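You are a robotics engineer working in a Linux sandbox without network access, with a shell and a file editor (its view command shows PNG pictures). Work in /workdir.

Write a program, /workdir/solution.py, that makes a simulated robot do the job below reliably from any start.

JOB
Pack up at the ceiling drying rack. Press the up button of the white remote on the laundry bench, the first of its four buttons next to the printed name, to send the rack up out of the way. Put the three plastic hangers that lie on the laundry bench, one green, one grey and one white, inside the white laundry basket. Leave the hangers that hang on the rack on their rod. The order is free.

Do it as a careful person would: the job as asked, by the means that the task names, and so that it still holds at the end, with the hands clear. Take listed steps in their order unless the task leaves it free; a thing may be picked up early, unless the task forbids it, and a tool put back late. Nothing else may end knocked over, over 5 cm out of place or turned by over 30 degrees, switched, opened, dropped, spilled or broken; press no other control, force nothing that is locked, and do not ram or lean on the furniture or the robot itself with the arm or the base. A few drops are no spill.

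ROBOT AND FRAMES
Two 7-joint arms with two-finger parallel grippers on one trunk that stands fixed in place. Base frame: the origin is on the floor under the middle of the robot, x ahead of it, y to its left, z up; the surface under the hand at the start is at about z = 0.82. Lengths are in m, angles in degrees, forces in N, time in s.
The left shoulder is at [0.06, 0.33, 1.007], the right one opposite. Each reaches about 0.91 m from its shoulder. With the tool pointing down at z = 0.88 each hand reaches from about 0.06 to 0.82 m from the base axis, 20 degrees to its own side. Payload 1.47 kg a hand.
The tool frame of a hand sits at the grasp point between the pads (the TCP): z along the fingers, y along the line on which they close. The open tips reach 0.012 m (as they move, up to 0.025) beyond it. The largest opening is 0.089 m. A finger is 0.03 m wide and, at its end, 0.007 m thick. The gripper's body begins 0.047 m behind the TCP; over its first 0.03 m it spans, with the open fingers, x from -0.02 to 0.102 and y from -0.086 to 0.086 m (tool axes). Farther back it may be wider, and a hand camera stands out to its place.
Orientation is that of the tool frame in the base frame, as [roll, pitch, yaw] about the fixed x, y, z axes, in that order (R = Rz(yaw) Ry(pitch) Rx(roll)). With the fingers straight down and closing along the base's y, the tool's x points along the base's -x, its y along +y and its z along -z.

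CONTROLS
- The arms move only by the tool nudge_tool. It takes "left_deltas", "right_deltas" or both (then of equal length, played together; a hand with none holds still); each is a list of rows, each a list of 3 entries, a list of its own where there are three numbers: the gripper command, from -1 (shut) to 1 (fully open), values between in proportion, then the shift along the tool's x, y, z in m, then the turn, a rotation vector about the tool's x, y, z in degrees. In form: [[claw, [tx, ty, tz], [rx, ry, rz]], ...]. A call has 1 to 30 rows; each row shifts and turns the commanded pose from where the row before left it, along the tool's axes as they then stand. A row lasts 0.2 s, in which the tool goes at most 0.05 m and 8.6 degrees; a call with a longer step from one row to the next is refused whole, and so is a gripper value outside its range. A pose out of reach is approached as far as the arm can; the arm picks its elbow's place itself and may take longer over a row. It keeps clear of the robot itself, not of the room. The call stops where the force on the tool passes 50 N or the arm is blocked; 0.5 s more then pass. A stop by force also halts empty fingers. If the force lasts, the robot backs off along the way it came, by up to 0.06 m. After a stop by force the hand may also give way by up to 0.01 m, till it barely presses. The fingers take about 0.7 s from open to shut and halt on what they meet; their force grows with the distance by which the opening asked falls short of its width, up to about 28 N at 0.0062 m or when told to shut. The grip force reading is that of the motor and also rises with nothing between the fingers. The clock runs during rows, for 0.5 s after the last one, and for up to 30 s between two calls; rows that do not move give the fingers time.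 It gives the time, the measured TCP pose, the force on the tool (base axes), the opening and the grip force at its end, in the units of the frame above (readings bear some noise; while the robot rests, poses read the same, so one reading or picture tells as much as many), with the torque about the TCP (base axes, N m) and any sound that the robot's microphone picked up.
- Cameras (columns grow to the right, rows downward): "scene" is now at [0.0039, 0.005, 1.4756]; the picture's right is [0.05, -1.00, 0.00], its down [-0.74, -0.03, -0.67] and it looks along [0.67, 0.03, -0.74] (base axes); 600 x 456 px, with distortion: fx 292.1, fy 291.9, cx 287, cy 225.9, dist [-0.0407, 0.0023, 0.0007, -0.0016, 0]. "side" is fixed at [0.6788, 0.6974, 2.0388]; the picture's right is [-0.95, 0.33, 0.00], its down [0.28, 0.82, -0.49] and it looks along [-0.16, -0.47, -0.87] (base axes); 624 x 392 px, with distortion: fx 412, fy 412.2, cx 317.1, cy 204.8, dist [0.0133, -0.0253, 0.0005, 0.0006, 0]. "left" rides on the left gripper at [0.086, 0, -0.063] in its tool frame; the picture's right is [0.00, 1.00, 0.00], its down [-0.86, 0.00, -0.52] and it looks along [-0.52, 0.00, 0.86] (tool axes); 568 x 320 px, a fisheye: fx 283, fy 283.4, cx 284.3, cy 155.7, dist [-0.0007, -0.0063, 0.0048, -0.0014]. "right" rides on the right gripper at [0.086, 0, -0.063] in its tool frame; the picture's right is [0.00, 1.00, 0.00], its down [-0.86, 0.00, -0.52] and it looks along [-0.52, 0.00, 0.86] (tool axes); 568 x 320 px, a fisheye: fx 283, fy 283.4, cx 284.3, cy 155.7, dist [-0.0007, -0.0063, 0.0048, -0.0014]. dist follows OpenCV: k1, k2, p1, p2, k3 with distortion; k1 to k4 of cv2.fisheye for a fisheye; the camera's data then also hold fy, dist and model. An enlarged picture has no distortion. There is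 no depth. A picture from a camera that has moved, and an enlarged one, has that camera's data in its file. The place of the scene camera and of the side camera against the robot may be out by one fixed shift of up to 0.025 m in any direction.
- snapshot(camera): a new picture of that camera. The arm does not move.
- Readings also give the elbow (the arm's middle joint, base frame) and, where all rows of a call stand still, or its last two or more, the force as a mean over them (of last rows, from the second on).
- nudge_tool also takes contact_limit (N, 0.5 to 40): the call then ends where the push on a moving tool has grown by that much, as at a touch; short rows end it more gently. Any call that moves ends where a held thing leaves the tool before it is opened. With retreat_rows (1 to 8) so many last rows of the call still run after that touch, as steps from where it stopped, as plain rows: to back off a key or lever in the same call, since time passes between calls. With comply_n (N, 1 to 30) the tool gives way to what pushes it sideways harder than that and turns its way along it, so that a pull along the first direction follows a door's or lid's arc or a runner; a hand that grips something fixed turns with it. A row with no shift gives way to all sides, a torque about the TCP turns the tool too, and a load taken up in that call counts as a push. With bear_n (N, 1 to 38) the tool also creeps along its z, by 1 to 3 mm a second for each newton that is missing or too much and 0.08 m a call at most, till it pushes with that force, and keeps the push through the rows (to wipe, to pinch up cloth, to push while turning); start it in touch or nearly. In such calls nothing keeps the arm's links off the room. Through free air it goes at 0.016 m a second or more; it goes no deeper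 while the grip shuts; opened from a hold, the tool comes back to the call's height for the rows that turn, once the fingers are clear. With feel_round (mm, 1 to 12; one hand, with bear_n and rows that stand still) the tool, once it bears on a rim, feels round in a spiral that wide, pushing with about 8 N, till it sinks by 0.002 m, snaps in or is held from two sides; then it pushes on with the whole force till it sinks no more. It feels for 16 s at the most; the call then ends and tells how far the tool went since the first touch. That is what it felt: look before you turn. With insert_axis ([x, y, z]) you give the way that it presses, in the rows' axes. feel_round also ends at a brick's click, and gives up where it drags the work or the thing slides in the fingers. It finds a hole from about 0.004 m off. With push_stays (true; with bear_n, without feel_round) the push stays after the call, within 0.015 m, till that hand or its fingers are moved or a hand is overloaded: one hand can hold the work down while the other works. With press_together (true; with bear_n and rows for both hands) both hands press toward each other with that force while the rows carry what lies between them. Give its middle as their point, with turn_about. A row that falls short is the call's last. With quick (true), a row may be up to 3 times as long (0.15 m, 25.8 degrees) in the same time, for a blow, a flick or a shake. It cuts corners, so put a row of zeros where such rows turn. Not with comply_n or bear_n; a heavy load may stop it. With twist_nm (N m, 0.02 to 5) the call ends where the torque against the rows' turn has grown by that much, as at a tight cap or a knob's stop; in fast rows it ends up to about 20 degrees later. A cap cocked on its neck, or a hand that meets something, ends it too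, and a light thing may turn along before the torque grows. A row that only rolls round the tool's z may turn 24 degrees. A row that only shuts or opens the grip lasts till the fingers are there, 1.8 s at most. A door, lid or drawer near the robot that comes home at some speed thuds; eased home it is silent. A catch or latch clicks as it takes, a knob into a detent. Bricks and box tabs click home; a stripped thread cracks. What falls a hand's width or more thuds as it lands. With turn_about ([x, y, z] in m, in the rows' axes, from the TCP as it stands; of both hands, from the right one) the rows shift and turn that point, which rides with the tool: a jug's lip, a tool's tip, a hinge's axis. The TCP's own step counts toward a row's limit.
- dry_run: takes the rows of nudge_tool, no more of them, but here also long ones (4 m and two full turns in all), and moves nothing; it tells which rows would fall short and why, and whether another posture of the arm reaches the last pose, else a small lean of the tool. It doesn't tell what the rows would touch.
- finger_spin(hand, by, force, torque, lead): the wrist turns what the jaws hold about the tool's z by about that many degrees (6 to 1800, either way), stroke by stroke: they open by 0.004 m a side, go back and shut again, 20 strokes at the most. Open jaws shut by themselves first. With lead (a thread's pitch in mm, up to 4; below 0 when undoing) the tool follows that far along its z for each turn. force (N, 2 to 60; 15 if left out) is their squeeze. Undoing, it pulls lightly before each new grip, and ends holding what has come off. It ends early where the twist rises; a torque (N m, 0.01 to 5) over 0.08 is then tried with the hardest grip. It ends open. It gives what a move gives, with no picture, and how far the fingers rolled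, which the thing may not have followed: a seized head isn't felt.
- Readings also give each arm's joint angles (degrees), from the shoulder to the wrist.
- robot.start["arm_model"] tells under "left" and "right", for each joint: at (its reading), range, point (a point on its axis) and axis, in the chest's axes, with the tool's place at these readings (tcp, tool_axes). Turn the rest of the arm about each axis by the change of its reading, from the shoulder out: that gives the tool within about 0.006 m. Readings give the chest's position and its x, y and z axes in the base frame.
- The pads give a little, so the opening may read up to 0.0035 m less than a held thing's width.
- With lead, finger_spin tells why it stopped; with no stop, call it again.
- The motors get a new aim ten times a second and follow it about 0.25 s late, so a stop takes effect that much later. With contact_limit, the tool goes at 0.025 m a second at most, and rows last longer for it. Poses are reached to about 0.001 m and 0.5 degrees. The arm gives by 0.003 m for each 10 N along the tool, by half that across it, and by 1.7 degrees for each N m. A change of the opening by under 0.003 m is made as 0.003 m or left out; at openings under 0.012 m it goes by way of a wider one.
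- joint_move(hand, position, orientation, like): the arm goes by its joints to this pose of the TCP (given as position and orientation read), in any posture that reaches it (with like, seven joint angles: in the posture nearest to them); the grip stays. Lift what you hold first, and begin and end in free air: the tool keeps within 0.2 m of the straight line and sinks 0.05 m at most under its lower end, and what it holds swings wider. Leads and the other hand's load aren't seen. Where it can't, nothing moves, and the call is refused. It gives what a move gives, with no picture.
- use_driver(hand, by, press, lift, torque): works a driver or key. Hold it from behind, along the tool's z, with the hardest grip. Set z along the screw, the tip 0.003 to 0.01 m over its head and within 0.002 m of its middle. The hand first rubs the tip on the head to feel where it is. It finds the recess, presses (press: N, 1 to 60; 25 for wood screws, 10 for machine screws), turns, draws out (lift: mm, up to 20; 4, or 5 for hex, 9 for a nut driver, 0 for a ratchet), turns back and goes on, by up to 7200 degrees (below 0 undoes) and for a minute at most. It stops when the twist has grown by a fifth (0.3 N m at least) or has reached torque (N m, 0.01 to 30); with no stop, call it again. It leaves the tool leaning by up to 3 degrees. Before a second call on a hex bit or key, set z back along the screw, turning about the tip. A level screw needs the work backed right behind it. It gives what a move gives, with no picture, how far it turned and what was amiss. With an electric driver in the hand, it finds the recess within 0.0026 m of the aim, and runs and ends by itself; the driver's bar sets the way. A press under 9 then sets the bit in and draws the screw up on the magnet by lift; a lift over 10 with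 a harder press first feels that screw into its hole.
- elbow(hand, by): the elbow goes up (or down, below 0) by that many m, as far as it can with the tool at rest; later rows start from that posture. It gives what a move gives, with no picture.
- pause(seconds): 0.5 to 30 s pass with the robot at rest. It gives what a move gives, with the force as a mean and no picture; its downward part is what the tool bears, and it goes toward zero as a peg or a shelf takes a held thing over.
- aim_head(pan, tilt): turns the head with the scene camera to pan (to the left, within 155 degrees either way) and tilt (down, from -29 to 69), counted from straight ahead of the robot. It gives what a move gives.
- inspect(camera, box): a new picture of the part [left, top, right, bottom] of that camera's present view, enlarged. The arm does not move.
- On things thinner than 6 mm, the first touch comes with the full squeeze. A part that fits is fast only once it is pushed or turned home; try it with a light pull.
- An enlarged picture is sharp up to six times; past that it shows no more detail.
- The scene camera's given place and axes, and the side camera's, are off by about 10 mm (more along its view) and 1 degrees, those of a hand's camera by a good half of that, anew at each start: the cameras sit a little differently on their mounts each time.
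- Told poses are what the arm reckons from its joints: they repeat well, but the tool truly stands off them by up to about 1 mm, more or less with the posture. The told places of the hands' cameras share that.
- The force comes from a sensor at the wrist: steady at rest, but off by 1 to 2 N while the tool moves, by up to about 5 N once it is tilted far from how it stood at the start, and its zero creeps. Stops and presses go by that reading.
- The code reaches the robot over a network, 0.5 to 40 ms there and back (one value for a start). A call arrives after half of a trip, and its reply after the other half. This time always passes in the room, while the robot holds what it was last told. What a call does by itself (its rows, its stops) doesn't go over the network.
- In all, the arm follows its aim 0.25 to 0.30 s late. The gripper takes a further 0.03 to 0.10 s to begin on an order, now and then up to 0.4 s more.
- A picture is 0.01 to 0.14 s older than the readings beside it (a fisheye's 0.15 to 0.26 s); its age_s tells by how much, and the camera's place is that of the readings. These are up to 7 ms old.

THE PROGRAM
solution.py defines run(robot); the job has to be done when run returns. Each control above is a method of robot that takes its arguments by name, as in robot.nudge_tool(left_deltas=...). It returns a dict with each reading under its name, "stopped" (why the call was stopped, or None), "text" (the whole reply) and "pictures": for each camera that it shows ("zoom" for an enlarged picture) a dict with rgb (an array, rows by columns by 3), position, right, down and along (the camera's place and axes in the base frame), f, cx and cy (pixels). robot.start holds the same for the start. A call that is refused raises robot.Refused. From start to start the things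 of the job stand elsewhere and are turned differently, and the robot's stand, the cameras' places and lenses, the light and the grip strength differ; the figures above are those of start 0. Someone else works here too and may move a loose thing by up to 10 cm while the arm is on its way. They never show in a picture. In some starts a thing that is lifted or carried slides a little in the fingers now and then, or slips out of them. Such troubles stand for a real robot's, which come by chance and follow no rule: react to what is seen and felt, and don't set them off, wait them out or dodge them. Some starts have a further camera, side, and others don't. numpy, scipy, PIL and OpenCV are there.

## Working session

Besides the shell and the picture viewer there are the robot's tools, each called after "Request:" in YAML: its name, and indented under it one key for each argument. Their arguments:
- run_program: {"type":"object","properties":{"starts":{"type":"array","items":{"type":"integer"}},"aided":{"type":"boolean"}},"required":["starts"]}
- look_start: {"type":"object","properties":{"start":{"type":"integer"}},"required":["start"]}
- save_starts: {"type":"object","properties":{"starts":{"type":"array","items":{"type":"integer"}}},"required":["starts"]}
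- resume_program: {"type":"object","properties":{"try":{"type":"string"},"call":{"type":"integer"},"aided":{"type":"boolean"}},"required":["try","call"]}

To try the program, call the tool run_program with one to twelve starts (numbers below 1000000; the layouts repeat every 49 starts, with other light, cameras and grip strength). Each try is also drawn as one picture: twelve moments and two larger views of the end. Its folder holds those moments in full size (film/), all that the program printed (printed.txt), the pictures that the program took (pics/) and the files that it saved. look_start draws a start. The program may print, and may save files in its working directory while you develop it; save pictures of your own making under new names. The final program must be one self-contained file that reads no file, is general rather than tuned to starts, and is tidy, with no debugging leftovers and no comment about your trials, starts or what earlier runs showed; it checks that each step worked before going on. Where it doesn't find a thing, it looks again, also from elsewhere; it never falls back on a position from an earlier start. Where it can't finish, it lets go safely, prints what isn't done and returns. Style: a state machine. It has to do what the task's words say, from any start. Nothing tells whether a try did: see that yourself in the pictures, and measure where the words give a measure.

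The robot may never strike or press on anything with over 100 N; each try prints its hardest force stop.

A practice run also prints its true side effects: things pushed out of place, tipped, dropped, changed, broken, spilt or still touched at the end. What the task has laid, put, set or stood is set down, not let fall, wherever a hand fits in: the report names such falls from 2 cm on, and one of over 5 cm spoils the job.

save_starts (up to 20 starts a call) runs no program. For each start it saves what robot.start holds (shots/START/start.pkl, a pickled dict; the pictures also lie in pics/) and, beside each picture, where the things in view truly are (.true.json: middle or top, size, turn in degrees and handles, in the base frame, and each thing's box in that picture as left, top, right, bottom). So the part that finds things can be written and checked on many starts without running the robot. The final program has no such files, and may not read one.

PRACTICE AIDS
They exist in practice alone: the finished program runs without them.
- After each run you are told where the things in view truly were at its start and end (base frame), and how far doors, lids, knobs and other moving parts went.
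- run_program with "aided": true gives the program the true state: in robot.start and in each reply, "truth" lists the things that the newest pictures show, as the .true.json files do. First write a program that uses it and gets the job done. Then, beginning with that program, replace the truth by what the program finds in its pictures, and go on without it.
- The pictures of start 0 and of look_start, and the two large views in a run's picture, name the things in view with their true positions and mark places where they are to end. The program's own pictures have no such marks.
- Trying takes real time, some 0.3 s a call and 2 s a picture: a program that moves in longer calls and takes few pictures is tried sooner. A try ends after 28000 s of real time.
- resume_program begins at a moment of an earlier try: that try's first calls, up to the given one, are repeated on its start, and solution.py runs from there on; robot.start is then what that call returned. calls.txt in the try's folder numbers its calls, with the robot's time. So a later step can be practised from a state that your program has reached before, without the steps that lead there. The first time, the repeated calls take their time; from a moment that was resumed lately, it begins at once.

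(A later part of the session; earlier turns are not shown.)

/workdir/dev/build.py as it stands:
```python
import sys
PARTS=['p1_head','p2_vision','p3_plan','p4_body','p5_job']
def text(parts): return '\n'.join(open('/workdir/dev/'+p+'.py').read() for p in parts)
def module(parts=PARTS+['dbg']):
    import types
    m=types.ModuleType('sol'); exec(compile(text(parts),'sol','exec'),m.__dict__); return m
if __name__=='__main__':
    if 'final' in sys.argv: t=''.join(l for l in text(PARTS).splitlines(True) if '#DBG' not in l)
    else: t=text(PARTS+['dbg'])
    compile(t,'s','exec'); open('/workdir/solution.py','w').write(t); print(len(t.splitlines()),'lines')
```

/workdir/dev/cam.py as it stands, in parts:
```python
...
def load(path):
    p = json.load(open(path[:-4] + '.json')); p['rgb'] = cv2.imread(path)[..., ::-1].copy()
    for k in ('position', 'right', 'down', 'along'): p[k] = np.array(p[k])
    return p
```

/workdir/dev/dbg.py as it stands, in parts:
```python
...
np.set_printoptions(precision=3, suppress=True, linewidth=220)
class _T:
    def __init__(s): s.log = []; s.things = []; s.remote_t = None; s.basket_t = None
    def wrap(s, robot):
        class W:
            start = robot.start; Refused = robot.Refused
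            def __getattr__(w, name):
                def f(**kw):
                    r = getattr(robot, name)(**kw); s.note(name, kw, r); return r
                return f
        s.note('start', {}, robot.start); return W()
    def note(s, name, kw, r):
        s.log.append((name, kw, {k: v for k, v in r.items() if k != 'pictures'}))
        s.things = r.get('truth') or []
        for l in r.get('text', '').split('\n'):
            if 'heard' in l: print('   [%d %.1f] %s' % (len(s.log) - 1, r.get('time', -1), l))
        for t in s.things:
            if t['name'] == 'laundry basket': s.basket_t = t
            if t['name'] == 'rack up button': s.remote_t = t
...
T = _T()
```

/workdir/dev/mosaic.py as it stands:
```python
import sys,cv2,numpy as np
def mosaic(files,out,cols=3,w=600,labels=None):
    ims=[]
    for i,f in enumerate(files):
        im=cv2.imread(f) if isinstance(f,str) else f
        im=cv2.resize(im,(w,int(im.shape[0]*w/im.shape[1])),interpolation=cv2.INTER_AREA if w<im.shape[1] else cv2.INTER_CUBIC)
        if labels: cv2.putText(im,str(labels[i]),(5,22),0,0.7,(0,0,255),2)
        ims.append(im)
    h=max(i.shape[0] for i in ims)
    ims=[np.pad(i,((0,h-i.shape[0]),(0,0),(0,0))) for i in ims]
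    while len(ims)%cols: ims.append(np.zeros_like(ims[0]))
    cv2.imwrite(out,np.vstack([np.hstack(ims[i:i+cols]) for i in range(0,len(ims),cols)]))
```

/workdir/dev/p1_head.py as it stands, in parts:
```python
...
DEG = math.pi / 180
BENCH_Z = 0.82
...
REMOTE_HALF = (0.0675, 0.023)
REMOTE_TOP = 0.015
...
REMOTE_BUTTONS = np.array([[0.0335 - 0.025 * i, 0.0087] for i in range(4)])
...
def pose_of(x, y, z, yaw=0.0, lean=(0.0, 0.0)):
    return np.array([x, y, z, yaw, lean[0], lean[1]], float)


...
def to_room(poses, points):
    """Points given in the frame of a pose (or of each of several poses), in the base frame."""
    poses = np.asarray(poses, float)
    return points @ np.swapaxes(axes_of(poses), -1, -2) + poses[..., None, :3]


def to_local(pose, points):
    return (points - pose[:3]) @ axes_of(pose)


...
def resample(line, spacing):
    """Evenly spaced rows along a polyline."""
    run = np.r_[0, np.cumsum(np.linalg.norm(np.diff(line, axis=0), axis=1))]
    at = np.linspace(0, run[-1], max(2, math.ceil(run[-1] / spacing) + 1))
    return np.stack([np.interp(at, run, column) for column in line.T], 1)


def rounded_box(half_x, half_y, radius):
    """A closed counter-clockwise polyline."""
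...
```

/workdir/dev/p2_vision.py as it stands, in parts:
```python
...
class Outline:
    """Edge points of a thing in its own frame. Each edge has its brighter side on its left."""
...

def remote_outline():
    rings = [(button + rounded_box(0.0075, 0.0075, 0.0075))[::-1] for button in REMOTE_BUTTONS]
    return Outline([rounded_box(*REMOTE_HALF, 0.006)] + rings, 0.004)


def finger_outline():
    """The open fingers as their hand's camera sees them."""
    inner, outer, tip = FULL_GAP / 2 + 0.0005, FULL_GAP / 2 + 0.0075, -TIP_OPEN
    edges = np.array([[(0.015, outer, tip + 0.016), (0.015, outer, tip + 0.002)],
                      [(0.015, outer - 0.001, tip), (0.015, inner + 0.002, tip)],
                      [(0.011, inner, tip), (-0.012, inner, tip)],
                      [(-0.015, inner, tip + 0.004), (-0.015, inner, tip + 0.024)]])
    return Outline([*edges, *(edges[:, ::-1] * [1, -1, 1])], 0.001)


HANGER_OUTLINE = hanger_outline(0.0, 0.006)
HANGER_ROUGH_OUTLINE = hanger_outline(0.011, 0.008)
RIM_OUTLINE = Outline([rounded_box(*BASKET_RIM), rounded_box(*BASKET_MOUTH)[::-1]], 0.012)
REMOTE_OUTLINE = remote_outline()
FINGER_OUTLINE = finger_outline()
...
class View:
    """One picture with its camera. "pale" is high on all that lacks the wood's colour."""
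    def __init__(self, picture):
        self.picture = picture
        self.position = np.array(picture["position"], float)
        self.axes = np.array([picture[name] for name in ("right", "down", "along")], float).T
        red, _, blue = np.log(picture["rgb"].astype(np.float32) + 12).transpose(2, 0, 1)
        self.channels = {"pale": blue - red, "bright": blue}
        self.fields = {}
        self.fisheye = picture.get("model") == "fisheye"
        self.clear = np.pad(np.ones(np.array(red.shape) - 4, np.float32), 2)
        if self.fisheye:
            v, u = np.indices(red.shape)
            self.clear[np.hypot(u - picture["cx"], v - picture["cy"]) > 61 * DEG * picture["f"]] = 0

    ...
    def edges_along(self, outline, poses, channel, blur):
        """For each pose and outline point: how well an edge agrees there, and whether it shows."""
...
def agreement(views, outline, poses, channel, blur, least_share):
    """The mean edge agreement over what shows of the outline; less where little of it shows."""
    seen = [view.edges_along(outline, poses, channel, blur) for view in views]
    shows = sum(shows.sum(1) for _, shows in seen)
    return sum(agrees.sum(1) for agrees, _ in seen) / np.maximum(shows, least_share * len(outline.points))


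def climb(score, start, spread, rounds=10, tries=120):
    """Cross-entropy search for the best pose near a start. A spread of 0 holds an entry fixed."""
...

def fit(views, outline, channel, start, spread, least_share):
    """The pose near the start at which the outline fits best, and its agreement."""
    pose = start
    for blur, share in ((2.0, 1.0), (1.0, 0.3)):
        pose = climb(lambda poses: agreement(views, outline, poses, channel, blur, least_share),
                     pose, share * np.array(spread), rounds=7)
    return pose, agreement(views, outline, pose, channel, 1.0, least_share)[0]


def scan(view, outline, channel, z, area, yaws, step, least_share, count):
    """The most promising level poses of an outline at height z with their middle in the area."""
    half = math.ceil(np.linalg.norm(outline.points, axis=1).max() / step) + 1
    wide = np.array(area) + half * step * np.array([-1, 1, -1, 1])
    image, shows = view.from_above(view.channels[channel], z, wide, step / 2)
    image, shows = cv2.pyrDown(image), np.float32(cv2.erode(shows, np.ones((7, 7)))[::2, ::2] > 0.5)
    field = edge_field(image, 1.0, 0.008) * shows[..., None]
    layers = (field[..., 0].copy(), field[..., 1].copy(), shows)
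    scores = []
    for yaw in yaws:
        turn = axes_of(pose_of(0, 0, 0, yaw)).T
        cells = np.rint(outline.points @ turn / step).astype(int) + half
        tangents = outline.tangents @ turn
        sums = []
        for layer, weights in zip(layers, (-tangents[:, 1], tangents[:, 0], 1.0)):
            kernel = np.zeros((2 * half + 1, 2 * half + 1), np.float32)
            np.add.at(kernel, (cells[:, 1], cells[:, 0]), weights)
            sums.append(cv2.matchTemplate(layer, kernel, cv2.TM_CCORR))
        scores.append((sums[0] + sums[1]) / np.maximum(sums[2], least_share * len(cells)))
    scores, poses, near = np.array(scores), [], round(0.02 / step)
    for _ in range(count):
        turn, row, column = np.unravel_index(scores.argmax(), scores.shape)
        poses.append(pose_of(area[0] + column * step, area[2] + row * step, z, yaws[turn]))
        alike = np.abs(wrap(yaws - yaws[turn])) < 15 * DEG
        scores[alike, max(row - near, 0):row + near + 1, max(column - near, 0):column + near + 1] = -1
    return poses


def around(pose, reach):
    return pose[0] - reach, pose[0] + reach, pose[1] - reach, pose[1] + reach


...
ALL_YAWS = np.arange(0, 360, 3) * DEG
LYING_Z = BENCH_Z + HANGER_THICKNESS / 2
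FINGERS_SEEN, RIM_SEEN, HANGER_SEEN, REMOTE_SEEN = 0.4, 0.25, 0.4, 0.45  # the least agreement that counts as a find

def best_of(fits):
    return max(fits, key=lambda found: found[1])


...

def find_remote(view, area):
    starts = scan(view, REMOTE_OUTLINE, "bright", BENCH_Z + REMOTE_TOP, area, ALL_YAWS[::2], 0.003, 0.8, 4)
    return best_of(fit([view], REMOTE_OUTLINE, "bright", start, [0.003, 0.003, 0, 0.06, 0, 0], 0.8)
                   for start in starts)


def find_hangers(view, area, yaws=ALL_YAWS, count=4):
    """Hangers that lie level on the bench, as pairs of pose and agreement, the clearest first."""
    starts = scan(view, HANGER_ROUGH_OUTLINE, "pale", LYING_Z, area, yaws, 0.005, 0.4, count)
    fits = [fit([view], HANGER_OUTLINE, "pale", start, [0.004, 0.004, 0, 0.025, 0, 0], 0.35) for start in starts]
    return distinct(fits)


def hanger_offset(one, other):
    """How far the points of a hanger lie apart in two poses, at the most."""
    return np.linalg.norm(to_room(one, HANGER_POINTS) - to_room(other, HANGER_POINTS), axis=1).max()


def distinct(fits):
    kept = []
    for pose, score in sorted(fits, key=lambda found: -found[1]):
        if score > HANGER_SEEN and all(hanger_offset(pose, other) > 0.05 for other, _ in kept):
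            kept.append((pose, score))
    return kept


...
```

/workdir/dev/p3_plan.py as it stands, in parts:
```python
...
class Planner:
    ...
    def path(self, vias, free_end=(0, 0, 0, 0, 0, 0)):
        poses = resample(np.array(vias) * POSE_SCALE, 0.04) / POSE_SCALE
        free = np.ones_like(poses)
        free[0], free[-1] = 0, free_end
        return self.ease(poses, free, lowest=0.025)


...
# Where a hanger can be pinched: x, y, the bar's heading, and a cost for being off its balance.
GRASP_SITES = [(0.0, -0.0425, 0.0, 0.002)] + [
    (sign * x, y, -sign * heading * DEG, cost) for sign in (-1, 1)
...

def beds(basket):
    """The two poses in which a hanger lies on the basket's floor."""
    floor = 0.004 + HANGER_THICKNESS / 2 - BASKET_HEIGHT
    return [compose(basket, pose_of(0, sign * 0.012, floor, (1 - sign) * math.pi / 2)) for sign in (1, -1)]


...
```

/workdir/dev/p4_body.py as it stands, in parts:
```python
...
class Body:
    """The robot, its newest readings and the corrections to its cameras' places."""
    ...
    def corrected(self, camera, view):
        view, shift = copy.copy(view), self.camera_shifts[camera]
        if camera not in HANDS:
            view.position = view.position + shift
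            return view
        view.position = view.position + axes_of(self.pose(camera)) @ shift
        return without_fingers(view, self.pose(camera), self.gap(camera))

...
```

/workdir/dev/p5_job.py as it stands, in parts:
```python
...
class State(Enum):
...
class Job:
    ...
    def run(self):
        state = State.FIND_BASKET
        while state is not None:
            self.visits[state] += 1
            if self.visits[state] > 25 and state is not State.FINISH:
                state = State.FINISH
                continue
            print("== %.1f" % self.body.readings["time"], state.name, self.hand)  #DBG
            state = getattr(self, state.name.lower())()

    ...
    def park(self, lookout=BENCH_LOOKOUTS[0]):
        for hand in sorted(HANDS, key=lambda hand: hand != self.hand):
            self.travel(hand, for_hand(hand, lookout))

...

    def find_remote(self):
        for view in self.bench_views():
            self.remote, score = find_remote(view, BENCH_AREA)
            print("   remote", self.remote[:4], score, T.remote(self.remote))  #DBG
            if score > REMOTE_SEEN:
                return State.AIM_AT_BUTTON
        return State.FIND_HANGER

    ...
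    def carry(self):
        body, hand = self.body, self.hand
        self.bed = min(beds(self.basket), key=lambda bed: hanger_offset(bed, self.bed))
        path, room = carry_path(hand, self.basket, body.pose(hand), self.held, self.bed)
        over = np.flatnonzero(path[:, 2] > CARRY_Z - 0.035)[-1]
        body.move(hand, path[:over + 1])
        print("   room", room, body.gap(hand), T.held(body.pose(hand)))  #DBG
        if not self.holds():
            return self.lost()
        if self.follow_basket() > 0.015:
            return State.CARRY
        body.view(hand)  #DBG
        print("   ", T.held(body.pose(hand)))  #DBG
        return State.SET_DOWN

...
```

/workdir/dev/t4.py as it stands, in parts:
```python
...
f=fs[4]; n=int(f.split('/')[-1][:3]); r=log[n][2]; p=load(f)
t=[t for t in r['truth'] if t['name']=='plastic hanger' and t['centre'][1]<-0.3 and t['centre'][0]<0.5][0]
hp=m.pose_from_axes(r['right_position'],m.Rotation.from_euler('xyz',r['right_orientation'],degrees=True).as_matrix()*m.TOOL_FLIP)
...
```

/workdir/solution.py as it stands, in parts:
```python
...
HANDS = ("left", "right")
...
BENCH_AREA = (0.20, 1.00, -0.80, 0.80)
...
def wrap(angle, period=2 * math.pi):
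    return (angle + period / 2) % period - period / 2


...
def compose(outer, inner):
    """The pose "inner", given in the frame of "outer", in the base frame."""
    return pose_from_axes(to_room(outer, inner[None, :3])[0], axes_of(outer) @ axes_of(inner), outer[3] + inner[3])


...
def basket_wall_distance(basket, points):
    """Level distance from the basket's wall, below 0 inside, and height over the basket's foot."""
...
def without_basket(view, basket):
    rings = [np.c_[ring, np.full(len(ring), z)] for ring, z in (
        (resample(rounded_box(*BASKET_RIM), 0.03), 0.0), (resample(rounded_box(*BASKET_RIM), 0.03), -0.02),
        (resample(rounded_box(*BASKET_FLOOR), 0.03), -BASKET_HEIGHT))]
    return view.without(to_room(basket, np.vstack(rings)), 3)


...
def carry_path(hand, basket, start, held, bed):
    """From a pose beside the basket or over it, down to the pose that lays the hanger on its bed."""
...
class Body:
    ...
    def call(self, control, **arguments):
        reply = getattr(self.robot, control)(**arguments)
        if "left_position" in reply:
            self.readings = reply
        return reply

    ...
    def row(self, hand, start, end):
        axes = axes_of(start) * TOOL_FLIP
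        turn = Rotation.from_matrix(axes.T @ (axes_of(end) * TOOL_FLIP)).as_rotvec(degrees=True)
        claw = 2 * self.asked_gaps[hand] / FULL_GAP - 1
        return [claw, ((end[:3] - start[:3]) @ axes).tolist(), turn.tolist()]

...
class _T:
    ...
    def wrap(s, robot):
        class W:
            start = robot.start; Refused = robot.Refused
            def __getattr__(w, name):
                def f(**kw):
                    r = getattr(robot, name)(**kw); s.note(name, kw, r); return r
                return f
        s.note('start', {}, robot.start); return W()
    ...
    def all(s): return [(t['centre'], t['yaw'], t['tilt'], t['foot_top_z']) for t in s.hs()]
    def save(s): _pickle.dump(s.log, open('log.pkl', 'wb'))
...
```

```bash
cd /workdir/dev; cat > runlib.py <<'EOF'
import glob,pickle,re,os
import numpy as np
from cam import load
def shots(run):
    """[(file, camera, readings, truth, state)]"""
    run=run if '/' in run else '/workdir/runs/'+run
    log=pickle.load(open(run+'/log.pkl','rb')); fs=[f for f in sorted(glob.glob(run+'/pics/*.png')) if not os.path.basename(f).startswith('000')]
    out=[]; last=None; k=0
    for e in log:
        n,kw,r=e[:3]
        if 'left_position' in r: last=r
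        if n in('snapshot','inspect'):
            out.append(dict(f=fs[k],cam=kw['camera'],r=last,truth=r.get('truth') or [],state=e[3] if len(e)>3 else '',run=run)); k+=1
    return out
def shifts(run):
    run=run if '/' in run else '/workdir/runs/'+run
    t=open(run+'/dbg.txt' if os.path.exists(run+'/dbg.txt') else run+'/printed.txt').read(); d={}
    for h in('left','right'):
        d[h]=np.array(re.search(r'calib %s \[(.*?)\]'%h,t).group(1).split(),float)/1000
    d['scene']=np.array(re.search(r'scene \[(.*?)\]',t).group(1).split(),float)[:3]
    return d
def view(m,s):
    b=m.Body.__new__(m.Body); b.readings=s['r']; b.camera_shifts=shifts(s['run'])
    return b.corrected(s['cam'],m.View(load(s['f']))), b
EOF
cat > t5.py <<'EOF'
from runlib import *
from mosaic import mosaic
fs=[]
for r in ('011_start0','011_start1','011_start4'):
    for s in shots(r)[2:]:
        h=s['cam']
        if h!='scene' and abs(s['r'][h+'_position'][1])<0.2 and s['r'][h+'_finger_gap']>0.02: fs.append(s['f'])
print(fs); mosaic(fs[:9],'m1.png',3,568)
EOF
python t5.py
```

```text
['/workdir/runs/011_start0/pics/051_left.png', '/workdir/runs/011_start0/pics/074_right.png', '/workdir/runs/011_start0/pics/106_right.png', '/workdir/runs/011_start1/pics/050_left.png', '/workdir/runs/011_start1/pics/078_right.png', '/workdir/runs/011_start1/pics/101_right.png', '/workdir/runs/011_start4/pics/057_left.png', '/workdir/runs/011_start4/pics/099_right.png', '/workdir/runs/011_start4/pics/127_right.png']
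```

View /workdir/dev/m1.png

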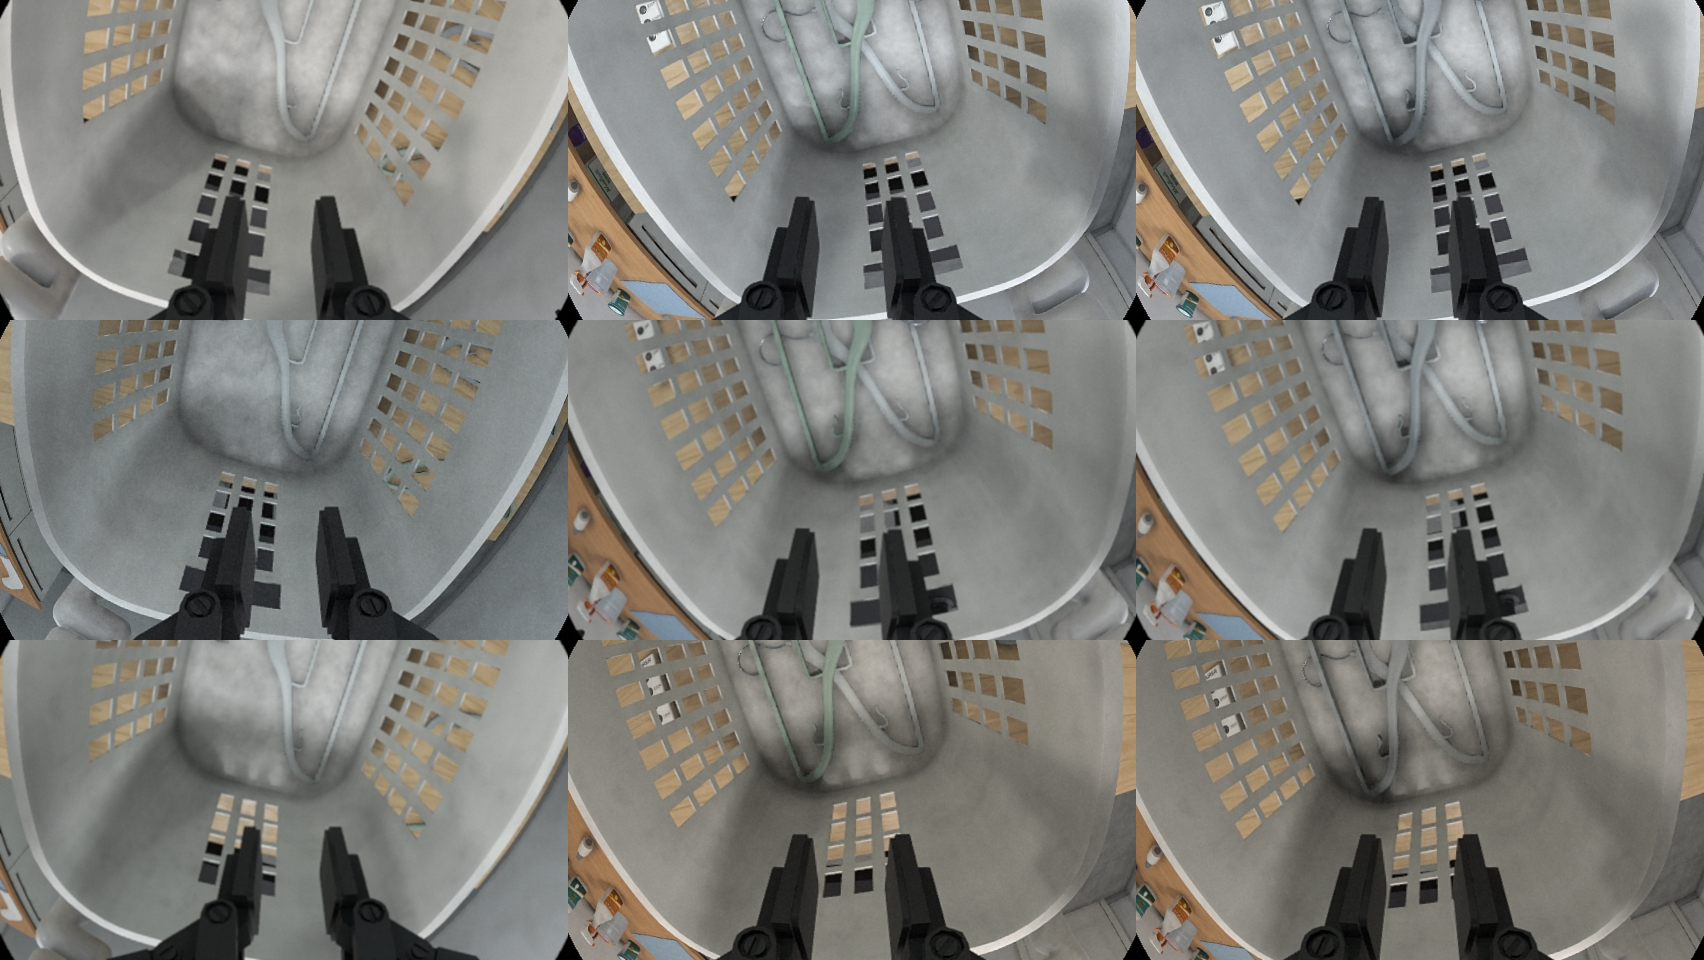

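```bash
cd /workdir/dev; python - <<'EOF'
s=open('p2_vision.py').read()
old=s[s.index("def remote_outline():"):s.index("def finger_outline():")]
s=s.replace(old,'''def remote_outline(eye):
    """As seen from a point in the remote's frame: the near sides show down to the bench."""
    body = resample(rounded_box(*REMOTE_HALF, 0.006), 0.004)
    outward = np.gradient(body, axis=0) @ [[0, -1], [1, 0]]
    near = ((eye[:2] - body) * outward).sum(1) > 0
    rings = [(button + rounded_box(0.0075, 0.0075, 0.0075))[::-1] for button in REMOTE_BUTTONS]
    return Outline([np.c_[body, np.where(near, 0.002 - REMOTE_TOP, -0.002)]] + rings, 0.004)


''').replace("REMOTE_OUTLINE = remote_outline()","REMOTE_OUTLINE = remote_outline(np.zeros(3))")
s=s.replace('''self.channels = {"pale": blue - red, "bright": blue}''','''self.channels = {"pale": blue - red, "bright": blue, "white": 2 * blue - red}''')
old=s[s.index("def fit("):s.index("def scan(")]
s=s.replace(old,'''def fit(views, outline, channel, start, spread, least_share, sharpest=1.0):
    """The pose near the start at which the outline fits best, and its agreement."""
    pose = start
    for blur, share in ((2 * sharpest, 1.0), (sharpest, 0.3)):
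        pose = climb(lambda poses: agreement(views, outline, poses, channel, blur, least_share),
                     pose, share * np.array(spread), rounds=7)
    return pose, agreement(views, outline, pose, channel, sharpest, least_share)[0]


def blur_at(view, pose):
    """A blur in pixels that covers the outlines' own errors at this distance."""
    pixels = 0.0009 * view.picture["f"] / np.linalg.norm(pose[:3] - view.position)
    return max(1.0, round(2 * pixels) / 2)


''')
old=s[s.index("def find_remote("):s.index("def hanger_offset(")]
s=s.replace(old,'''def find_remote(view, area):
    starts = scan(view, REMOTE_OUTLINE, "white", BENCH_Z + REMOTE_TOP, area, ALL_YAWS[::2], 0.003, 0.8, 6)
    return best_of(fit([view], remote_outline(to_local(start, view.position)), "white", start,
                       [0.003, 0.003, 0.001, 0.06, 0, 0], 0.8, blur_at(view, start)) for start in starts)


def find_hangers(view, area, yaws=ALL_YAWS, count=4):
    """Hangers that lie level on the bench, as pairs of pose and agreement, the clearest first."""
    starts = scan(view, HANGER_ROUGH_OUTLINE, "pale", LYING_Z, area, yaws, 0.005, 0.4, count)
    return distinct(fit([view], HANGER_OUTLINE, "pale", start, [0.004, 0.004, 0, 0.025, 0, 0], 0.35, blur_at(view, start))
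                    for start in starts)


''')
open('p2_vision.py','w').write(s)
s=open('p3_plan.py').read()
old=s[s.index("GRASP_SITES = "):s.index("def beds(")]
s=s.replace(old,'''GRASP_SITES = [(0.094, -0.027, -16.5 * DEG, 0.0), (-0.094, -0.027, 16.5 * DEG, 0.0), (0.0, -0.0425, 0.0, 0.003)]


''')
open('p3_plan.py','w').write(s)
s=open('dbg.py').read()
s=s.replace("class _T:\n","""_out = open('dbg.txt', 'w') if __name__ != 'sol' else None
_print = print
def print(*a):
    if _out: _print(*a, file=_out, flush=True)
    if not str(a[0]).startswith(('  ', '==')): _print(*a)
class _T:
""").replace("if k != 'pictures'}))","if k != 'pictures'}, getattr(s, 'state', '')))")
open('dbg.py','w').write(s)
s=open('p5_job.py').read()
s=s.replace('''            print("== %.1f"''','''            T.state = state.name  #DBG
            print("== %.1f"''')
open('p5_job.py','w').write(s)
EOF
cat > t6.py <<'EOF'
from build import *; from runlib import *; import sys
m=module(); DEG=m.DEG
for r in sorted(glob.glob('/workdir/runs/011*')):
    k=0
    for s in shots(r)[2:]:
        h=s['cam']
        t=[t for t in s['truth'] if t['name']=='rack up button']
        if h!='left' or not t or s['r']['time']>30: continue
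        v,b=view(m,s); c=np.array(t[0]['centre'])
        st=m.scan(v,m.REMOTE_OUTLINE,'white',0.835,m.around(c,0.14),m.ALL_YAWS[::2],0.003,0.8,6)
        fits=sorted([m.fit([v],m.remote_outline(m.to_local(p,v.position)),'white',p,[.003,.003,.001,.06,0,0],0.8,m.blur_at(v,p)) for p in st],key=lambda f:-f[1])
        err=lambda p:(m.to_room(p,np.array([[*m.REMOTE_BUTTONS[0],0.001]]))[0]-c)*1000
        print(r[-8:],'z %.3f'%s['r']['left_position'][2],[(np.round(err(p)).tolist(),round(float(q),2)) for p,q in fits[:3]])
EOF
python t6.py
```

```text
1_start0 z 1.170 [([2.0, -4.0, -5.0], 0.8), ([-23.0, -6.0, -6.0], 0.57), ([26.0, -3.0, -5.0], 0.55)]
1_start0 z 0.932 [([0.0, -1.0, -1.0], 0.83), ([26.0, 1.0, -1.0], 0.6), ([-25.0, -3.0, -2.0], 0.53)]
1_start0 z 0.878 [([-0.0, -1.0, -1.0], 0.83), ([-25.0, -2.0, -0.0], 0.59), ([25.0, 1.0, -1.0], 0.57)]
1_start1 z 1.170 [([6.0, 0.0, -5.0], 0.79), ([30.0, -1.0, -5.0], 0.54), ([-63.0, -15.0, -5.0], 0.45)]
1_start1 z 0.932 [([0.0, -0.0, -3.0], 0.8), ([25.0, -1.0, -4.0], 0.55), ([-26.0, 0.0, -4.0], 0.51)]
1_start1 z 0.879 [([0.0, -0.0, -2.0], 0.79), ([-24.0, 1.0, -1.0], 0.56), ([27.0, 0.0, 0.0], 0.54)]
1_start2 z 1.170 [([1.0, -7.0, -4.0], 0.8), ([26.0, -9.0, -5.0], 0.56), ([-25.0, -5.0, -3.0], 0.47)]
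1_start2 z 0.933 [([-0.0, -2.0, -1.0], 0.8), ([25.0, -4.0, -2.0], 0.58), ([-26.0, -1.0, -2.0], 0.49)]
1_start2 z 0.877 [([-1.0, -0.0, -3.0], 0.82), ([-26.0, 1.0, -2.0], 0.58), ([25.0, -1.0, -2.0], 0.57)]
1_start2 z 1.171 [([2.0, -8.0, -4.0], 0.8), ([27.0, -9.0, -5.0], 0.56), ([-67.0, -23.0, -5.0], 0.47)]
1_start3 z 1.170 [([2.0, 7.0, -5.0], 0.73), ([29.0, 6.0, -8.0], 0.5), ([-22.0, 5.0, -6.0], 0.5)]
1_start3 z 0.933 [([-1.0, 2.0, -3.0], 0.82), ([25.0, 2.0, -4.0], 0.55), ([-26.0, 2.0, -3.0], 0.51)]
1_start3 z 0.877 [([-1.0, 2.0, -3.0], 0.78), ([-26.0, 2.0, -3.0], 0.55), ([24.0, 2.0, -3.0], 0.54)]
1_start3 z 1.170 [([2.0, 7.0, -5.0], 0.81), ([27.0, 7.0, -7.0], 0.56), ([-66.0, -11.0, -5.0], 0.46)]
1_start4 z 1.170 [([1.0, -1.0, -5.0], 0.81), ([26.0, 0.0, -5.0], 0.56), ([-23.0, -3.0, -7.0], 0.53)]
1_start4 z 0.932 [([0.0, -0.0, -1.0], 0.83), ([26.0, 2.0, 0.0], 0.59), ([-25.0, -3.0, -2.0], 0.51)]
1_start4 z 0.878 [([-0.0, -2.0, -1.0], 0.79), ([-25.0, -3.0, -0.0], 0.56), ([26.0, 1.0, 1.0], 0.54)]
1_start5 z 1.170 [([-3.0, 6.0, -4.0], 0.8), ([22.0, 8.0, -5.0], 0.53), ([-68.0, -20.0, -7.0], 0.48)]
1_start5 z 0.934 [([-2.0, 1.0, -1.0], 0.83), ([24.0, 3.0, -2.0], 0.6), ([-26.0, -3.0, -2.0], 0.55)]
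1_start5 z 0.877 [([-2.0, 0.0, -1.0], 0.8), ([24.0, 2.0, -2.0], 0.56), ([-26.0, -2.0, 0.0], 0.52)]
```

```bash
cd /workdir/dev; sed -i 's/\[0.003, 0.003, 0.001, 0.06, 0, 0\]/[0.003, 0.003, 0, 0.06, 0, 0]/; s/= 0.4, 0.25, 0.4, 0.45 /= 0.4, 0.25, 0.52, 0.66 /' p2_vision.py
cat > t7.py <<'EOF'
from build import *; from runlib import *; import sys
m=module(); DEG=m.DEG
def run(v,ch,absol,start,spread,blur):
    def sc(poses,bl):
        a,sh=v.edges_along(m.HANGER_OUTLINE,poses,ch,bl)
        if absol: a=np.abs(a)
        return a.sum(1)/np.maximum(sh.sum(1),0.3*a.shape[1])
    p=start
    for bl,share in((2*blur,1),(blur,.3)): p=m.climb(lambda P:sc(P,bl),p,share*np.array(spread),rounds=7)
    return p,sc(p,blur)[0]
for r in ('011_start0','011_start1','011_start4'):
    for s in shots(r)[2:]:
        h=s['cam']
        if h=='scene' or abs(s['r'][h+'_position'][1])>0.2: continue
        v,b=view(m,s); hs=[t for t in s['truth'] if t['name']=='plastic hanger' and abs(t['centre'][1])<0.2]
        t=max(hs,key=lambda t:t['centre'][2]); H=m.pose_of(*t['centre'],t['yaw']*DEG); held=H[2]>1
        o=[]
        for ch,ab in(('pale',0),('bright',0),('bright',1),('white',1)):
            sp=[.004,.004,.002,.02,.06,.06] if held else [.005,.005,0,.03,0,0]
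            bl=m.blur_at(v,H)
            p,q=run(v,ch,ab,H,sp,bl); p2,q2=run(v,ch,ab,H+[0.02,0.04,0,0.5,0,0],sp,bl)
            o.append('%s%s %.2f (%.2f) e%3.0f'%(ch,'|'*ab,q,q2,np.linalg.norm(p[:3]-H[:3])*1000))
        print(r[-1],'held' if held else 'bed ',len(hs),' '.join(o))
EOF
python t7.py
```

```text
0 held 1 pale 0.49 (0.10) e  2 bright 0.52 (0.17) e  7 bright| 0.58 (0.37) e  5 white| 0.66 (0.37) e  2
0 bed  1 pale 0.44 (0.05) e  1 bright 0.66 (0.09) e  1 bright| 0.66 (0.41) e  1 white| 0.70 (0.41) e  1
0 held 2 pale 0.40 (0.20) e  4 bright 0.53 (0.40) e 13 bright| 0.67 (0.42) e  2 white| 0.64 (0.41) e  6
0 bed  2 pale 0.33 (0.06) e  3 bright 0.35 (0.10) e  3 bright| 0.52 (0.42) e 11 white| 0.52 (0.38) e 20
0 held 3 pale 0.46 (0.19) e  6 bright 0.48 (0.36) e  8 bright| 0.73 (0.54) e  3 white| 0.70 (0.51) e  3
0 bed  3 pale 0.34 (0.09) e  6 bright 0.55 (0.09) e  4 bright| 0.54 (0.43) e 12 white| 0.62 (0.41) e  4
1 held 1 pale 0.43 (0.08) e  3 bright 0.59 (0.15) e 11 bright| 0.57 (0.40) e  7 white| 0.67 (0.42) e  2
1 bed  1 pale 0.36 (0.05) e  5 bright 0.64 (0.10) e  2 bright| 0.64 (0.38) e  2 white| 0.68 (0.37) e  2
1 held 2 pale 0.50 (0.10) e  3 bright 0.41 (0.11) e  7 bright| 0.73 (0.44) e  1 white| 0.70 (0.45) e  1
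1 bed  2 pale 0.37 (0.05) e  4 bright 0.36 (0.11) e  3 bright| 0.54 (0.42) e 11 white| 0.56 (0.42) e 17
1 held 3 pale 0.48 (0.11) e  1 bright 0.41 (0.14) e 11 bright| 0.70 (0.43) e  4 white| 0.65 (0.43) e  9
1 bed  3 pale 0.40 (0.06) e  3 bright 0.56 (0.12) e  2 bright| 0.60 (0.40) e 17 white| 0.63 (0.39) e  2
4 held 1 pale 0.49 (0.07) e  4 bright 0.57 (0.10) e  5 bright| 0.69 (0.37) e  5 white| 0.72 (0.39) e  5
4 bed  1 pale 0.42 (0.05) e  5 bright 0.65 (0.08) e  4 bright| 0.65 (0.36) e  4 white| 0.69 (0.34) e  4
4 held 2 pale 0.47 (0.14) e  2 bright 0.45 (0.15) e 18 bright| 0.67 (0.58) e  4 white| 0.65 (0.58) e  4
4 bed  2 pale 0.40 (0.07) e  5 bright 0.47 (0.13) e  4 bright| 0.55 (0.44) e 12 white| 0.55 (0.43) e 12
4 held 3 pale 0.51 (0.23) e  3 bright 0.44 (0.31) e 11 bright| 0.66 (0.53) e  3 white| 0.64 (0.56) e  3
4 bed  3 pale 0.42 (0.07) e  4 bright 0.58 (0.13) e  3 bright| 0.59 (0.44) e 12 white| 0.64 (0.43) e  4
```

```bash
cd /workdir/dev; sed -i 's/hanger_offset(bed, self.bed))/hanger_offset(bed, self.bed))/' p5_job.py; cat > x5.py <<'EOF'

class Dropper(Job):
    drops = 0
    def find_remote(self): return State.FIND_HANGER
    def carry(self):
        body, hand = self.body, self.hand
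        path, room = carry_path(hand, self.basket, body.pose(hand), self.held, self.bed)
        centres = np.array([compose(p, self.held)[:3] for p in path])
        level = basket_wall_distance(self.basket, centres)[0]
        last = np.flatnonzero(level > -0.07)[-1]; first = np.flatnonzero(path[:, 2] > 1.1)[0]
        k = self.rng.integers(first, last + 1)
        poses = [body.pose(hand)] + list(path[:k + 3])
        rows = [body.row(hand, a, b) for a, b in zip(poses, poses[1:])]
        for r in rows[k:]: r[0] = -0.3
        body.asked_gaps[hand] = 0.031
        for i in range(0, len(rows), 30): body.call("nudge_tool", **{hand + "_deltas": rows[i:i + 30]})
        body.call("pause", seconds=2)
        self.park()
        for c in (hand, "scene"): body.view(c)
        print("   DROP", hand, k - first, "/", last - first, "level %.3f" % level[k], T.all())
        self.drops += 1
        return State.FIND_HANGER if self.drops < 7 else State.FINISH
    def find_hanger(self):
        found = []
        self.park()
        for c in HANDS: found += find_hangers(without_basket(self.body.view(c), self.basket), BENCH_AREA)
        if not found: return State.FINISH
        self.hanger = found[self.rng.integers(len(found))][0]
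        return State.AIM_AT_HANGER

def run(robot):
    robot = T.wrap(robot)
    job = Dropper(robot); job.rng = np.random.default_rng(int(robot.start["left_position"][0] * 1e4))
    try: job.run()
    finally: T.save()
EOF
python - <<'EOF'
from build import *
open('/workdir/solution.py','w').write(text(PARTS+['dbg','x5']))
EOF
```

```text
(no output)
```

Request:
run_program:
  starts: [7,10,12,13,14,15]
  aided: true

```text
start 7: the program ran to its end; ended at 248 s after 160 calls; force stops 0; side effects: none; picture: runs/012_start7/film.png
truly, at the start (base frame, m): rack up button middle [0.73, 0.286, 0.836], slid to -0.0 (shut 0.0, open 0.002); plastic hanger middle [0.426, -0.427, 0.823], turned -95.0 degrees; laundry basket middle [0.572, -0.016, 0.955], turned 176.0 degrees; plastic hanger middle [0.656, -0.438, 0.823], turned -95.0 degrees; plastic hanger middle [0.535, 0.426, 0.823], turned -95.0 degrees
truly, at the end (base frame, m): rack up button middle [0.73, 0.286, 0.836], slid to -0.0 (shut 0.0, open 0.002); plastic hanger middle [0.57, -0.046, 0.827], turned -165.0 degrees; laundry basket middle [0.572, -0.016, 0.955], turned 176.0 degrees; plastic hanger middle [0.617, -0.44, 0.826], turned -111.0 degrees; plastic hanger middle [0.552, 0.324, 0.834], turned -11.0 degrees; peg jaw middle [0.658, -0.611, 0.825], turned to -0.0 degrees (shut 0.0, open 16.0); clothes peg middle [0.652, -0.617, 0.825], turned -19.0 degrees; rack light button middle [0.655, 0.293, 0.836], slid to -0.0 (shut 0.0, open 0.002); rack down button middle [0.68, 0.29, 0.836], slid to -0.0 (shut 0.0, open 0.002)
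truly, parts that move: rack up button slides from 0 (shut) to 2 (open) mm: -0 at the start, -0 to -0 on the way, -0 at the end; rack light button slides from 0 (shut) to 2 (open) mm: -0 at the start, -0 to -0 on the way, -0 at the end; rack down button slides from 0 (shut) to 2 (open) mm: -0 at the start, -0 to -0 on the way, -0 at the end; peg jaw turns from 0 (shut) to 16 (open) degrees: -0 at the start, -0 to -0 on the way, -0 at the end; rack stop button slides from 0 (shut) to 2 (open) mm: -0 at the start, -0 to -0 on the way, -0 at the end; fan swing button slides from 0 (shut) to 2 (open) mm: -0 at the start, -0 to -0 on the way, -0 at the end; peg jaw turns from 0 (shut) to 16 (open) degrees: -0 at the start, -0 to -0 on the way, -0 at the end; peg jaw turns from 0 (shut) to 16 (open) degrees: -0 at the start, -0 to -0 on the way, -0 at the end
rack False packed 0

start 10: the program ran to its end; ended at 216 s after 120 calls; force stops 0; side effects: spare hanger is still touched; stored hanger is still touched; spare hanger does not stay where it was left; picture: runs/012_start10/film.png
truly, at the start (base frame, m): rack up button middle [0.69, 0.3, 0.836], slid to -0.0 (shut 0.0, open 0.002); plastic hanger middle [0.401, -0.42, 0.823], turned -94.0 degrees; laundry basket middle [0.495, 0.005, 0.955], turned -4.0 degrees; plastic hanger middle [0.632, -0.426, 0.823], turned -94.0 degrees; plastic hanger middle [0.493, 0.436, 0.823], turned -94.0 degrees
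truly, at the end (base frame, m): rack up button middle [0.69, 0.3, 0.836], slid to -0.0 (shut 0.0, open 0.002); plastic hanger middle [0.174, -0.293, 0.787], turned -131.0 degrees; laundry basket middle [0.495, 0.005, 0.955], turned -4.0 degrees; plastic hanger middle [0.504, 0.031, 0.827], turned -174.0 degrees; plastic hanger middle [0.265, 0.473, 0.811], turned 29.0 degrees; rack light button middle [0.615, 0.305, 0.836], slid to -0.0 (shut 0.0, open 0.002); peg jaw middle [0.637, -0.599, 0.825], turned to -0.0 degrees (shut 0.0, open 16.0); clothes peg middle [0.631, -0.605, 0.825], turned -19.0 degrees; rack down button middle [0.64, 0.303, 0.836], slid to -0.0 (shut 0.0, open 0.002); rack stop button middle [0.665, 0.301, 0.836], slid to -0.0 (shut 0.0, open 0.002); drying rack remote middle [0.656, 0.294, 0.827], turned -94.0 degrees; clothes peg middle [0.716, -0.564, 0.825], turned -74.0 degrees
truly, parts that move: rack up button slides from 0 (shut) to 2 (open) mm: -0 at the start, -0 to -0 on the way, -0 at the end; rack light button slides from 0 (shut) to 2 (open) mm: -0 at the start, -0 to -0 on the way, -0 at the end; rack down button slides from 0 (shut) to 2 (open) mm: -0 at the start, -0 to -0 on the way, -0 at the end; rack stop button slides from 0 (shut) to 2 (open) mm: -0 at the start, -0 to -0 on the way, -0 at the end; peg jaw turns from 0 (shut) to 16 (open) degrees: -0 at the start, -0 to -0 on the way, -0 at the end; peg jaw turns from 0 (shut) to 16 (open) degrees: -0 at the start, -0 to -0 on the way, -0 at the end; peg jaw turns from 0 (shut) to 16 (open) degrees: -0 at the start, -0 to -0 on the way, -0 at the end; peg jaw turns from 0 (shut) to 16 (open) degrees: -0 at the start, -0 to -0 on the way, -0 at the end
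rack False packed 0

start 12: the program ran to its end; ended at 216 s after 124 calls; force stops 0; side effects: none; picture: runs/012_start12/film.png
truly, at the start (base frame, m): plastic hanger middle [0.486, -0.451, 0.823], turned -90.0 degrees; laundry basket middle [0.596, -0.023, 0.955], turned 2.0 degrees; plastic hanger middle [0.716, -0.44, 0.823], turned -90.0 degrees; plastic hanger middle [0.511, 0.409, 0.823], turned -90.0 degrees
truly, at the end (base frame, m): rack up button middle [0.721, 0.29, 0.836], slid to -0.0 (shut 0.0, open 0.002); plastic hanger middle [0.594, 0.006, 0.827], turned 170.0 degrees; laundry basket middle [0.596, -0.022, 0.955], turned 2.0 degrees; plastic hanger middle [0.623, -0.327, 0.823], turned 179.0 degrees; plastic hanger middle [0.612, -0.053, 0.834], turned -2.0 degrees; rack light button middle [0.647, 0.297, 0.836], slid to -0.0 (shut 0.0, open 0.002); rack down button middle [0.672, 0.295, 0.836], slid to -0.0 (shut 0.0, open 0.002)
truly, parts that move: rack up button slides from 0 (shut) to 2 (open) mm: -0 at the start, -0 to -0 on the way, -0 at the end; rack light button slides from 0 (shut) to 2 (open) mm: -0 at the start, -0 to -0 on the way, -0 at the end; rack down button slides from 0 (shut) to 2 (open) mm: -0 at the start, -0 to -0 on the way, -0 at the end; rack stop button slides from 0 (shut) to 2 (open) mm: -0 at the start, -0 to -0 on the way, -0 at the end; fan swing button slides from 0 (shut) to 2 (open) mm: -0 at the start, -0 to -0 on the way, -0 at the end; peg jaw turns from 0 (shut) to 16 (open) degrees: -0 at the start, -0 to -0 on the way, -0 at the end; peg jaw turns from 0 (shut) to 16 (open) degrees: -0 at the start, -0 to -0 on the way, -0 at the end; peg jaw turns from 0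 (shut) to 16 (open) degrees: -0 at the start, -0 to -0 on the way, -0 at the end
rack False packed 0

start 13: the program ran to its end; ended at 199 s after 113 calls; force stops 0; side effects: none; picture: runs/012_start13/film.png
truly, at the start (base frame, m): rack up button middle [0.682, 0.299, 0.836], slid to -0.0 (shut 0.0, open 0.002); plastic hanger middle [0.384, -0.416, 0.823], turned -95.0 degrees; laundry basket middle [0.513, 0.0, 0.955], turned -2.0 degrees; plastic hanger middle [0.614, -0.426, 0.823], turned -95.0 degrees; plastic hanger middle [0.486, 0.438, 0.823], turned -95.0 degrees
truly, at the end (base frame, m): rack up button middle [0.682, 0.299, 0.836], slid to -0.0 (shut 0.0, open 0.002); plastic hanger middle [0.498, 0.03, 0.827], turned 172.0 degrees; laundry basket middle [0.513, 0.001, 0.955], turned -2.0 degrees; plastic hanger middle [0.527, 0.024, 0.833], turned 165.0 degrees; plastic hanger middle [0.42, 0.215, 1.093], turned -4.0 degrees; rack light button middle [0.607, 0.306, 0.836], slid to -0.0 (shut 0.0, open 0.002); peg jaw middle [0.618, -0.599, 0.825], turned to -0.0 degrees (shut 0.0, open 16.0); clothes peg middle [0.611, -0.604, 0.825], turned -20.0 degrees; rack down button middle [0.632, 0.303, 0.836], slid to -0.0 (shut 0.0, open 0.002); rack stop button middle [0.657, 0.301, 0.836], slid to -0.0 (shut 0.0, open 0.002); drying rack remote middle [0.647, 0.294, 0.827], turned -95.0 degrees; clothes peg middle [0.698, -0.564, 0.825], turned -75.0 degrees; peg jaw middle [0.706, -0.567, 0.825], turned to -0.0 degrees (shut 0.0, open 16.0)
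truly, parts that move: rack up button slides from 0 (shut) to 2 (open) mm: -0 at the start, -0 to -0 on the way, -0 at the end; rack light button slides from 0 (shut) to 2 (open) mm: -0 at the start, -0 to -0 on the way, -0 at the end; rack down button slides from 0 (shut) to 2 (open) mm: -0 at the start, -0 to -0 on the way, -0 at the end; rack stop button slides from 0 (shut) to 2 (open) mm: -0 at the start, -0 to -0 on the way, -0 at the end; peg jaw turns from 0 (shut) to 16 (open) degrees: -0 at the start, -0 to -0 on the way, -0 at the end; peg jaw turns from 0 (shut) to 16 (open) degrees: -0 at the start, -0 to -0 on the way, -0 at the end; peg jaw turns from 0 (shut) to 16 (open) degrees: -0 at the start, -0 to -0 on the way, -0 at the end; peg jaw turns from 0 (shut) to 16 (open) degrees: -0 at the start, -0 to -0 on the way, -0 at the end
rack False packed 0

start 14: the program ran to its end; ended at 150 s after 85 calls; force stops 0; side effects: none; picture: runs/012_start14/film.png
truly, at the start (base frame, m): plastic hanger middle [0.477, -0.43, 0.823], turned -88.0 degrees; laundry basket middle [0.573, 0.011, 0.955], turned -173.0 degrees; plastic hanger middle [0.707, -0.411, 0.823], turned -88.0 degrees; plastic hanger middle [0.474, 0.431, 0.823], turned -88.0 degrees
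truly, at the end (base frame, m): rack up button middle [0.685, 0.317, 0.836], slid to -0.0 (shut 0.0, open 0.002); plastic hanger middle [0.576, 0.027, 0.84], turned -172.0 degrees; laundry basket middle [0.573, 0.011, 0.955], turned -173.0 degrees; plastic hanger middle [0.573, 0.043, 0.834], turned -163.0 degrees; plastic hanger middle [0.572, 0.003, 0.827], turned 3.0 degrees; rack light button middle [0.61, 0.314, 0.836], slid to -0.0 (shut 0.0, open 0.002); rack down button middle [0.635, 0.315, 0.836], slid to -0.0 (shut 0.0, open 0.002); rack stop button middle [0.66, 0.316, 0.836], slid to -0.0 (shut 0.0, open 0.002); drying rack remote middle [0.651, 0.308, 0.827], turned -88.0 degrees
truly, parts that move: rack up button slides from 0 (shut) to 2 (open) mm: -0 at the start, -0 to -0 on the way, -0 at the end; rack light button slides from 0 (shut) to 2 (open) mm: -0 at the start, -0 to -0 on the way, -0 at the end; rack down button slides from 0 (shut) to 2 (open) mm: -0 at the start, -0 to -0 on the way, -0 at the end; rack stop button slides from 0 (shut) to 2 (open) mm: -0 at the start, -0 to -0 on the way, -0 at the end; peg jaw turns from 0 (shut) to 16 (open) degrees: -0 at the start, -0 to -0 on the way, -0 at the end; peg jaw turns from 0 (shut) to 16 (open) degrees: -0 at the start, -0 to -0 on the way, -0 at the end; peg jaw turns from 0 (shut) to 16 (open) degrees: -0 at the start, -0 to -0 on the way, -0 at the end; peg jaw turns from 0 (shut) to 16 (open) degrees: -0 at the start, -0 to -0 on the way, -0 at the end
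rack False packed 0

start 15: the program ran to its end; ended at 190 s after 113 calls; force stops 0; side effects: spare hanger on the floor; picture: runs/012_start15/film.png
truly, at the start (base frame, m): plastic hanger middle [0.448, -0.43, 0.823], turned -95.0 degrees; laundry basket middle [0.524, 0.004, 0.955], turned -2.0 degrees; plastic hanger middle [0.678, -0.44, 0.823], turned -95.0 degrees; plastic hanger middle [0.552, 0.424, 0.823], turned -95.0 degrees
truly, at the end (base frame, m): rack up button middle [0.748, 0.285, 0.836], slid to -0.0 (shut 0.0, open 0.002); plastic hanger middle [0.274, -0.332, 0.823], turned -162.0 degrees; laundry basket middle [0.524, 0.004, 0.955], turned -2.0 degrees; plastic hanger middle [0.521, 0.034, 0.827], turned 178.0 degrees; plastic hanger middle [-0.187, 0.668, 0.003], turned 21.0 degrees; rack light button middle [0.673, 0.292, 0.836], slid to -0.0 (shut 0.0, open 0.002); peg jaw middle [0.682, -0.613, 0.825], turned to -0.0 degrees (shut 0.0, open 16.0); clothes peg middle [0.675, -0.618, 0.825], turned -20.0 degrees
truly, parts that move: peg jaw turns from 0 (shut) to 16 (open) degrees: -0 at the start, -0 to -0 on the way, -0 at the end; rack up button slides from 0 (shut) to 2 (open) mm: -0 at the start, -0 to -0 on the way, -0 at the end; rack light button slides from 0 (shut) to 2 (open) mm: -0 at the start, -0 to -0 on the way, -0 at the end; peg jaw turns from 0 (shut) to 16 (open) degrees: -0 at the start, -0 to -0 on the way, -0 at the end; peg jaw turns from 0 (shut) to 16 (open) degrees: -0 at the start, -0 to -0 on the way, -0 at the end; rack down button slides from 0 (shut) to 2 (open) mm: -0 at the start, -0 to -0 on the way, -0 at the end; rack stop button slides from 0 (shut) to 2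 (open) mm: -0 at the start, -0 to -0 on the way, -0 at the end; peg jaw turns from 0 (shut) to 16 (open) degrees: -0 at the start, -0 to -0 on the way, -0 at the end
rack False packed 0
```

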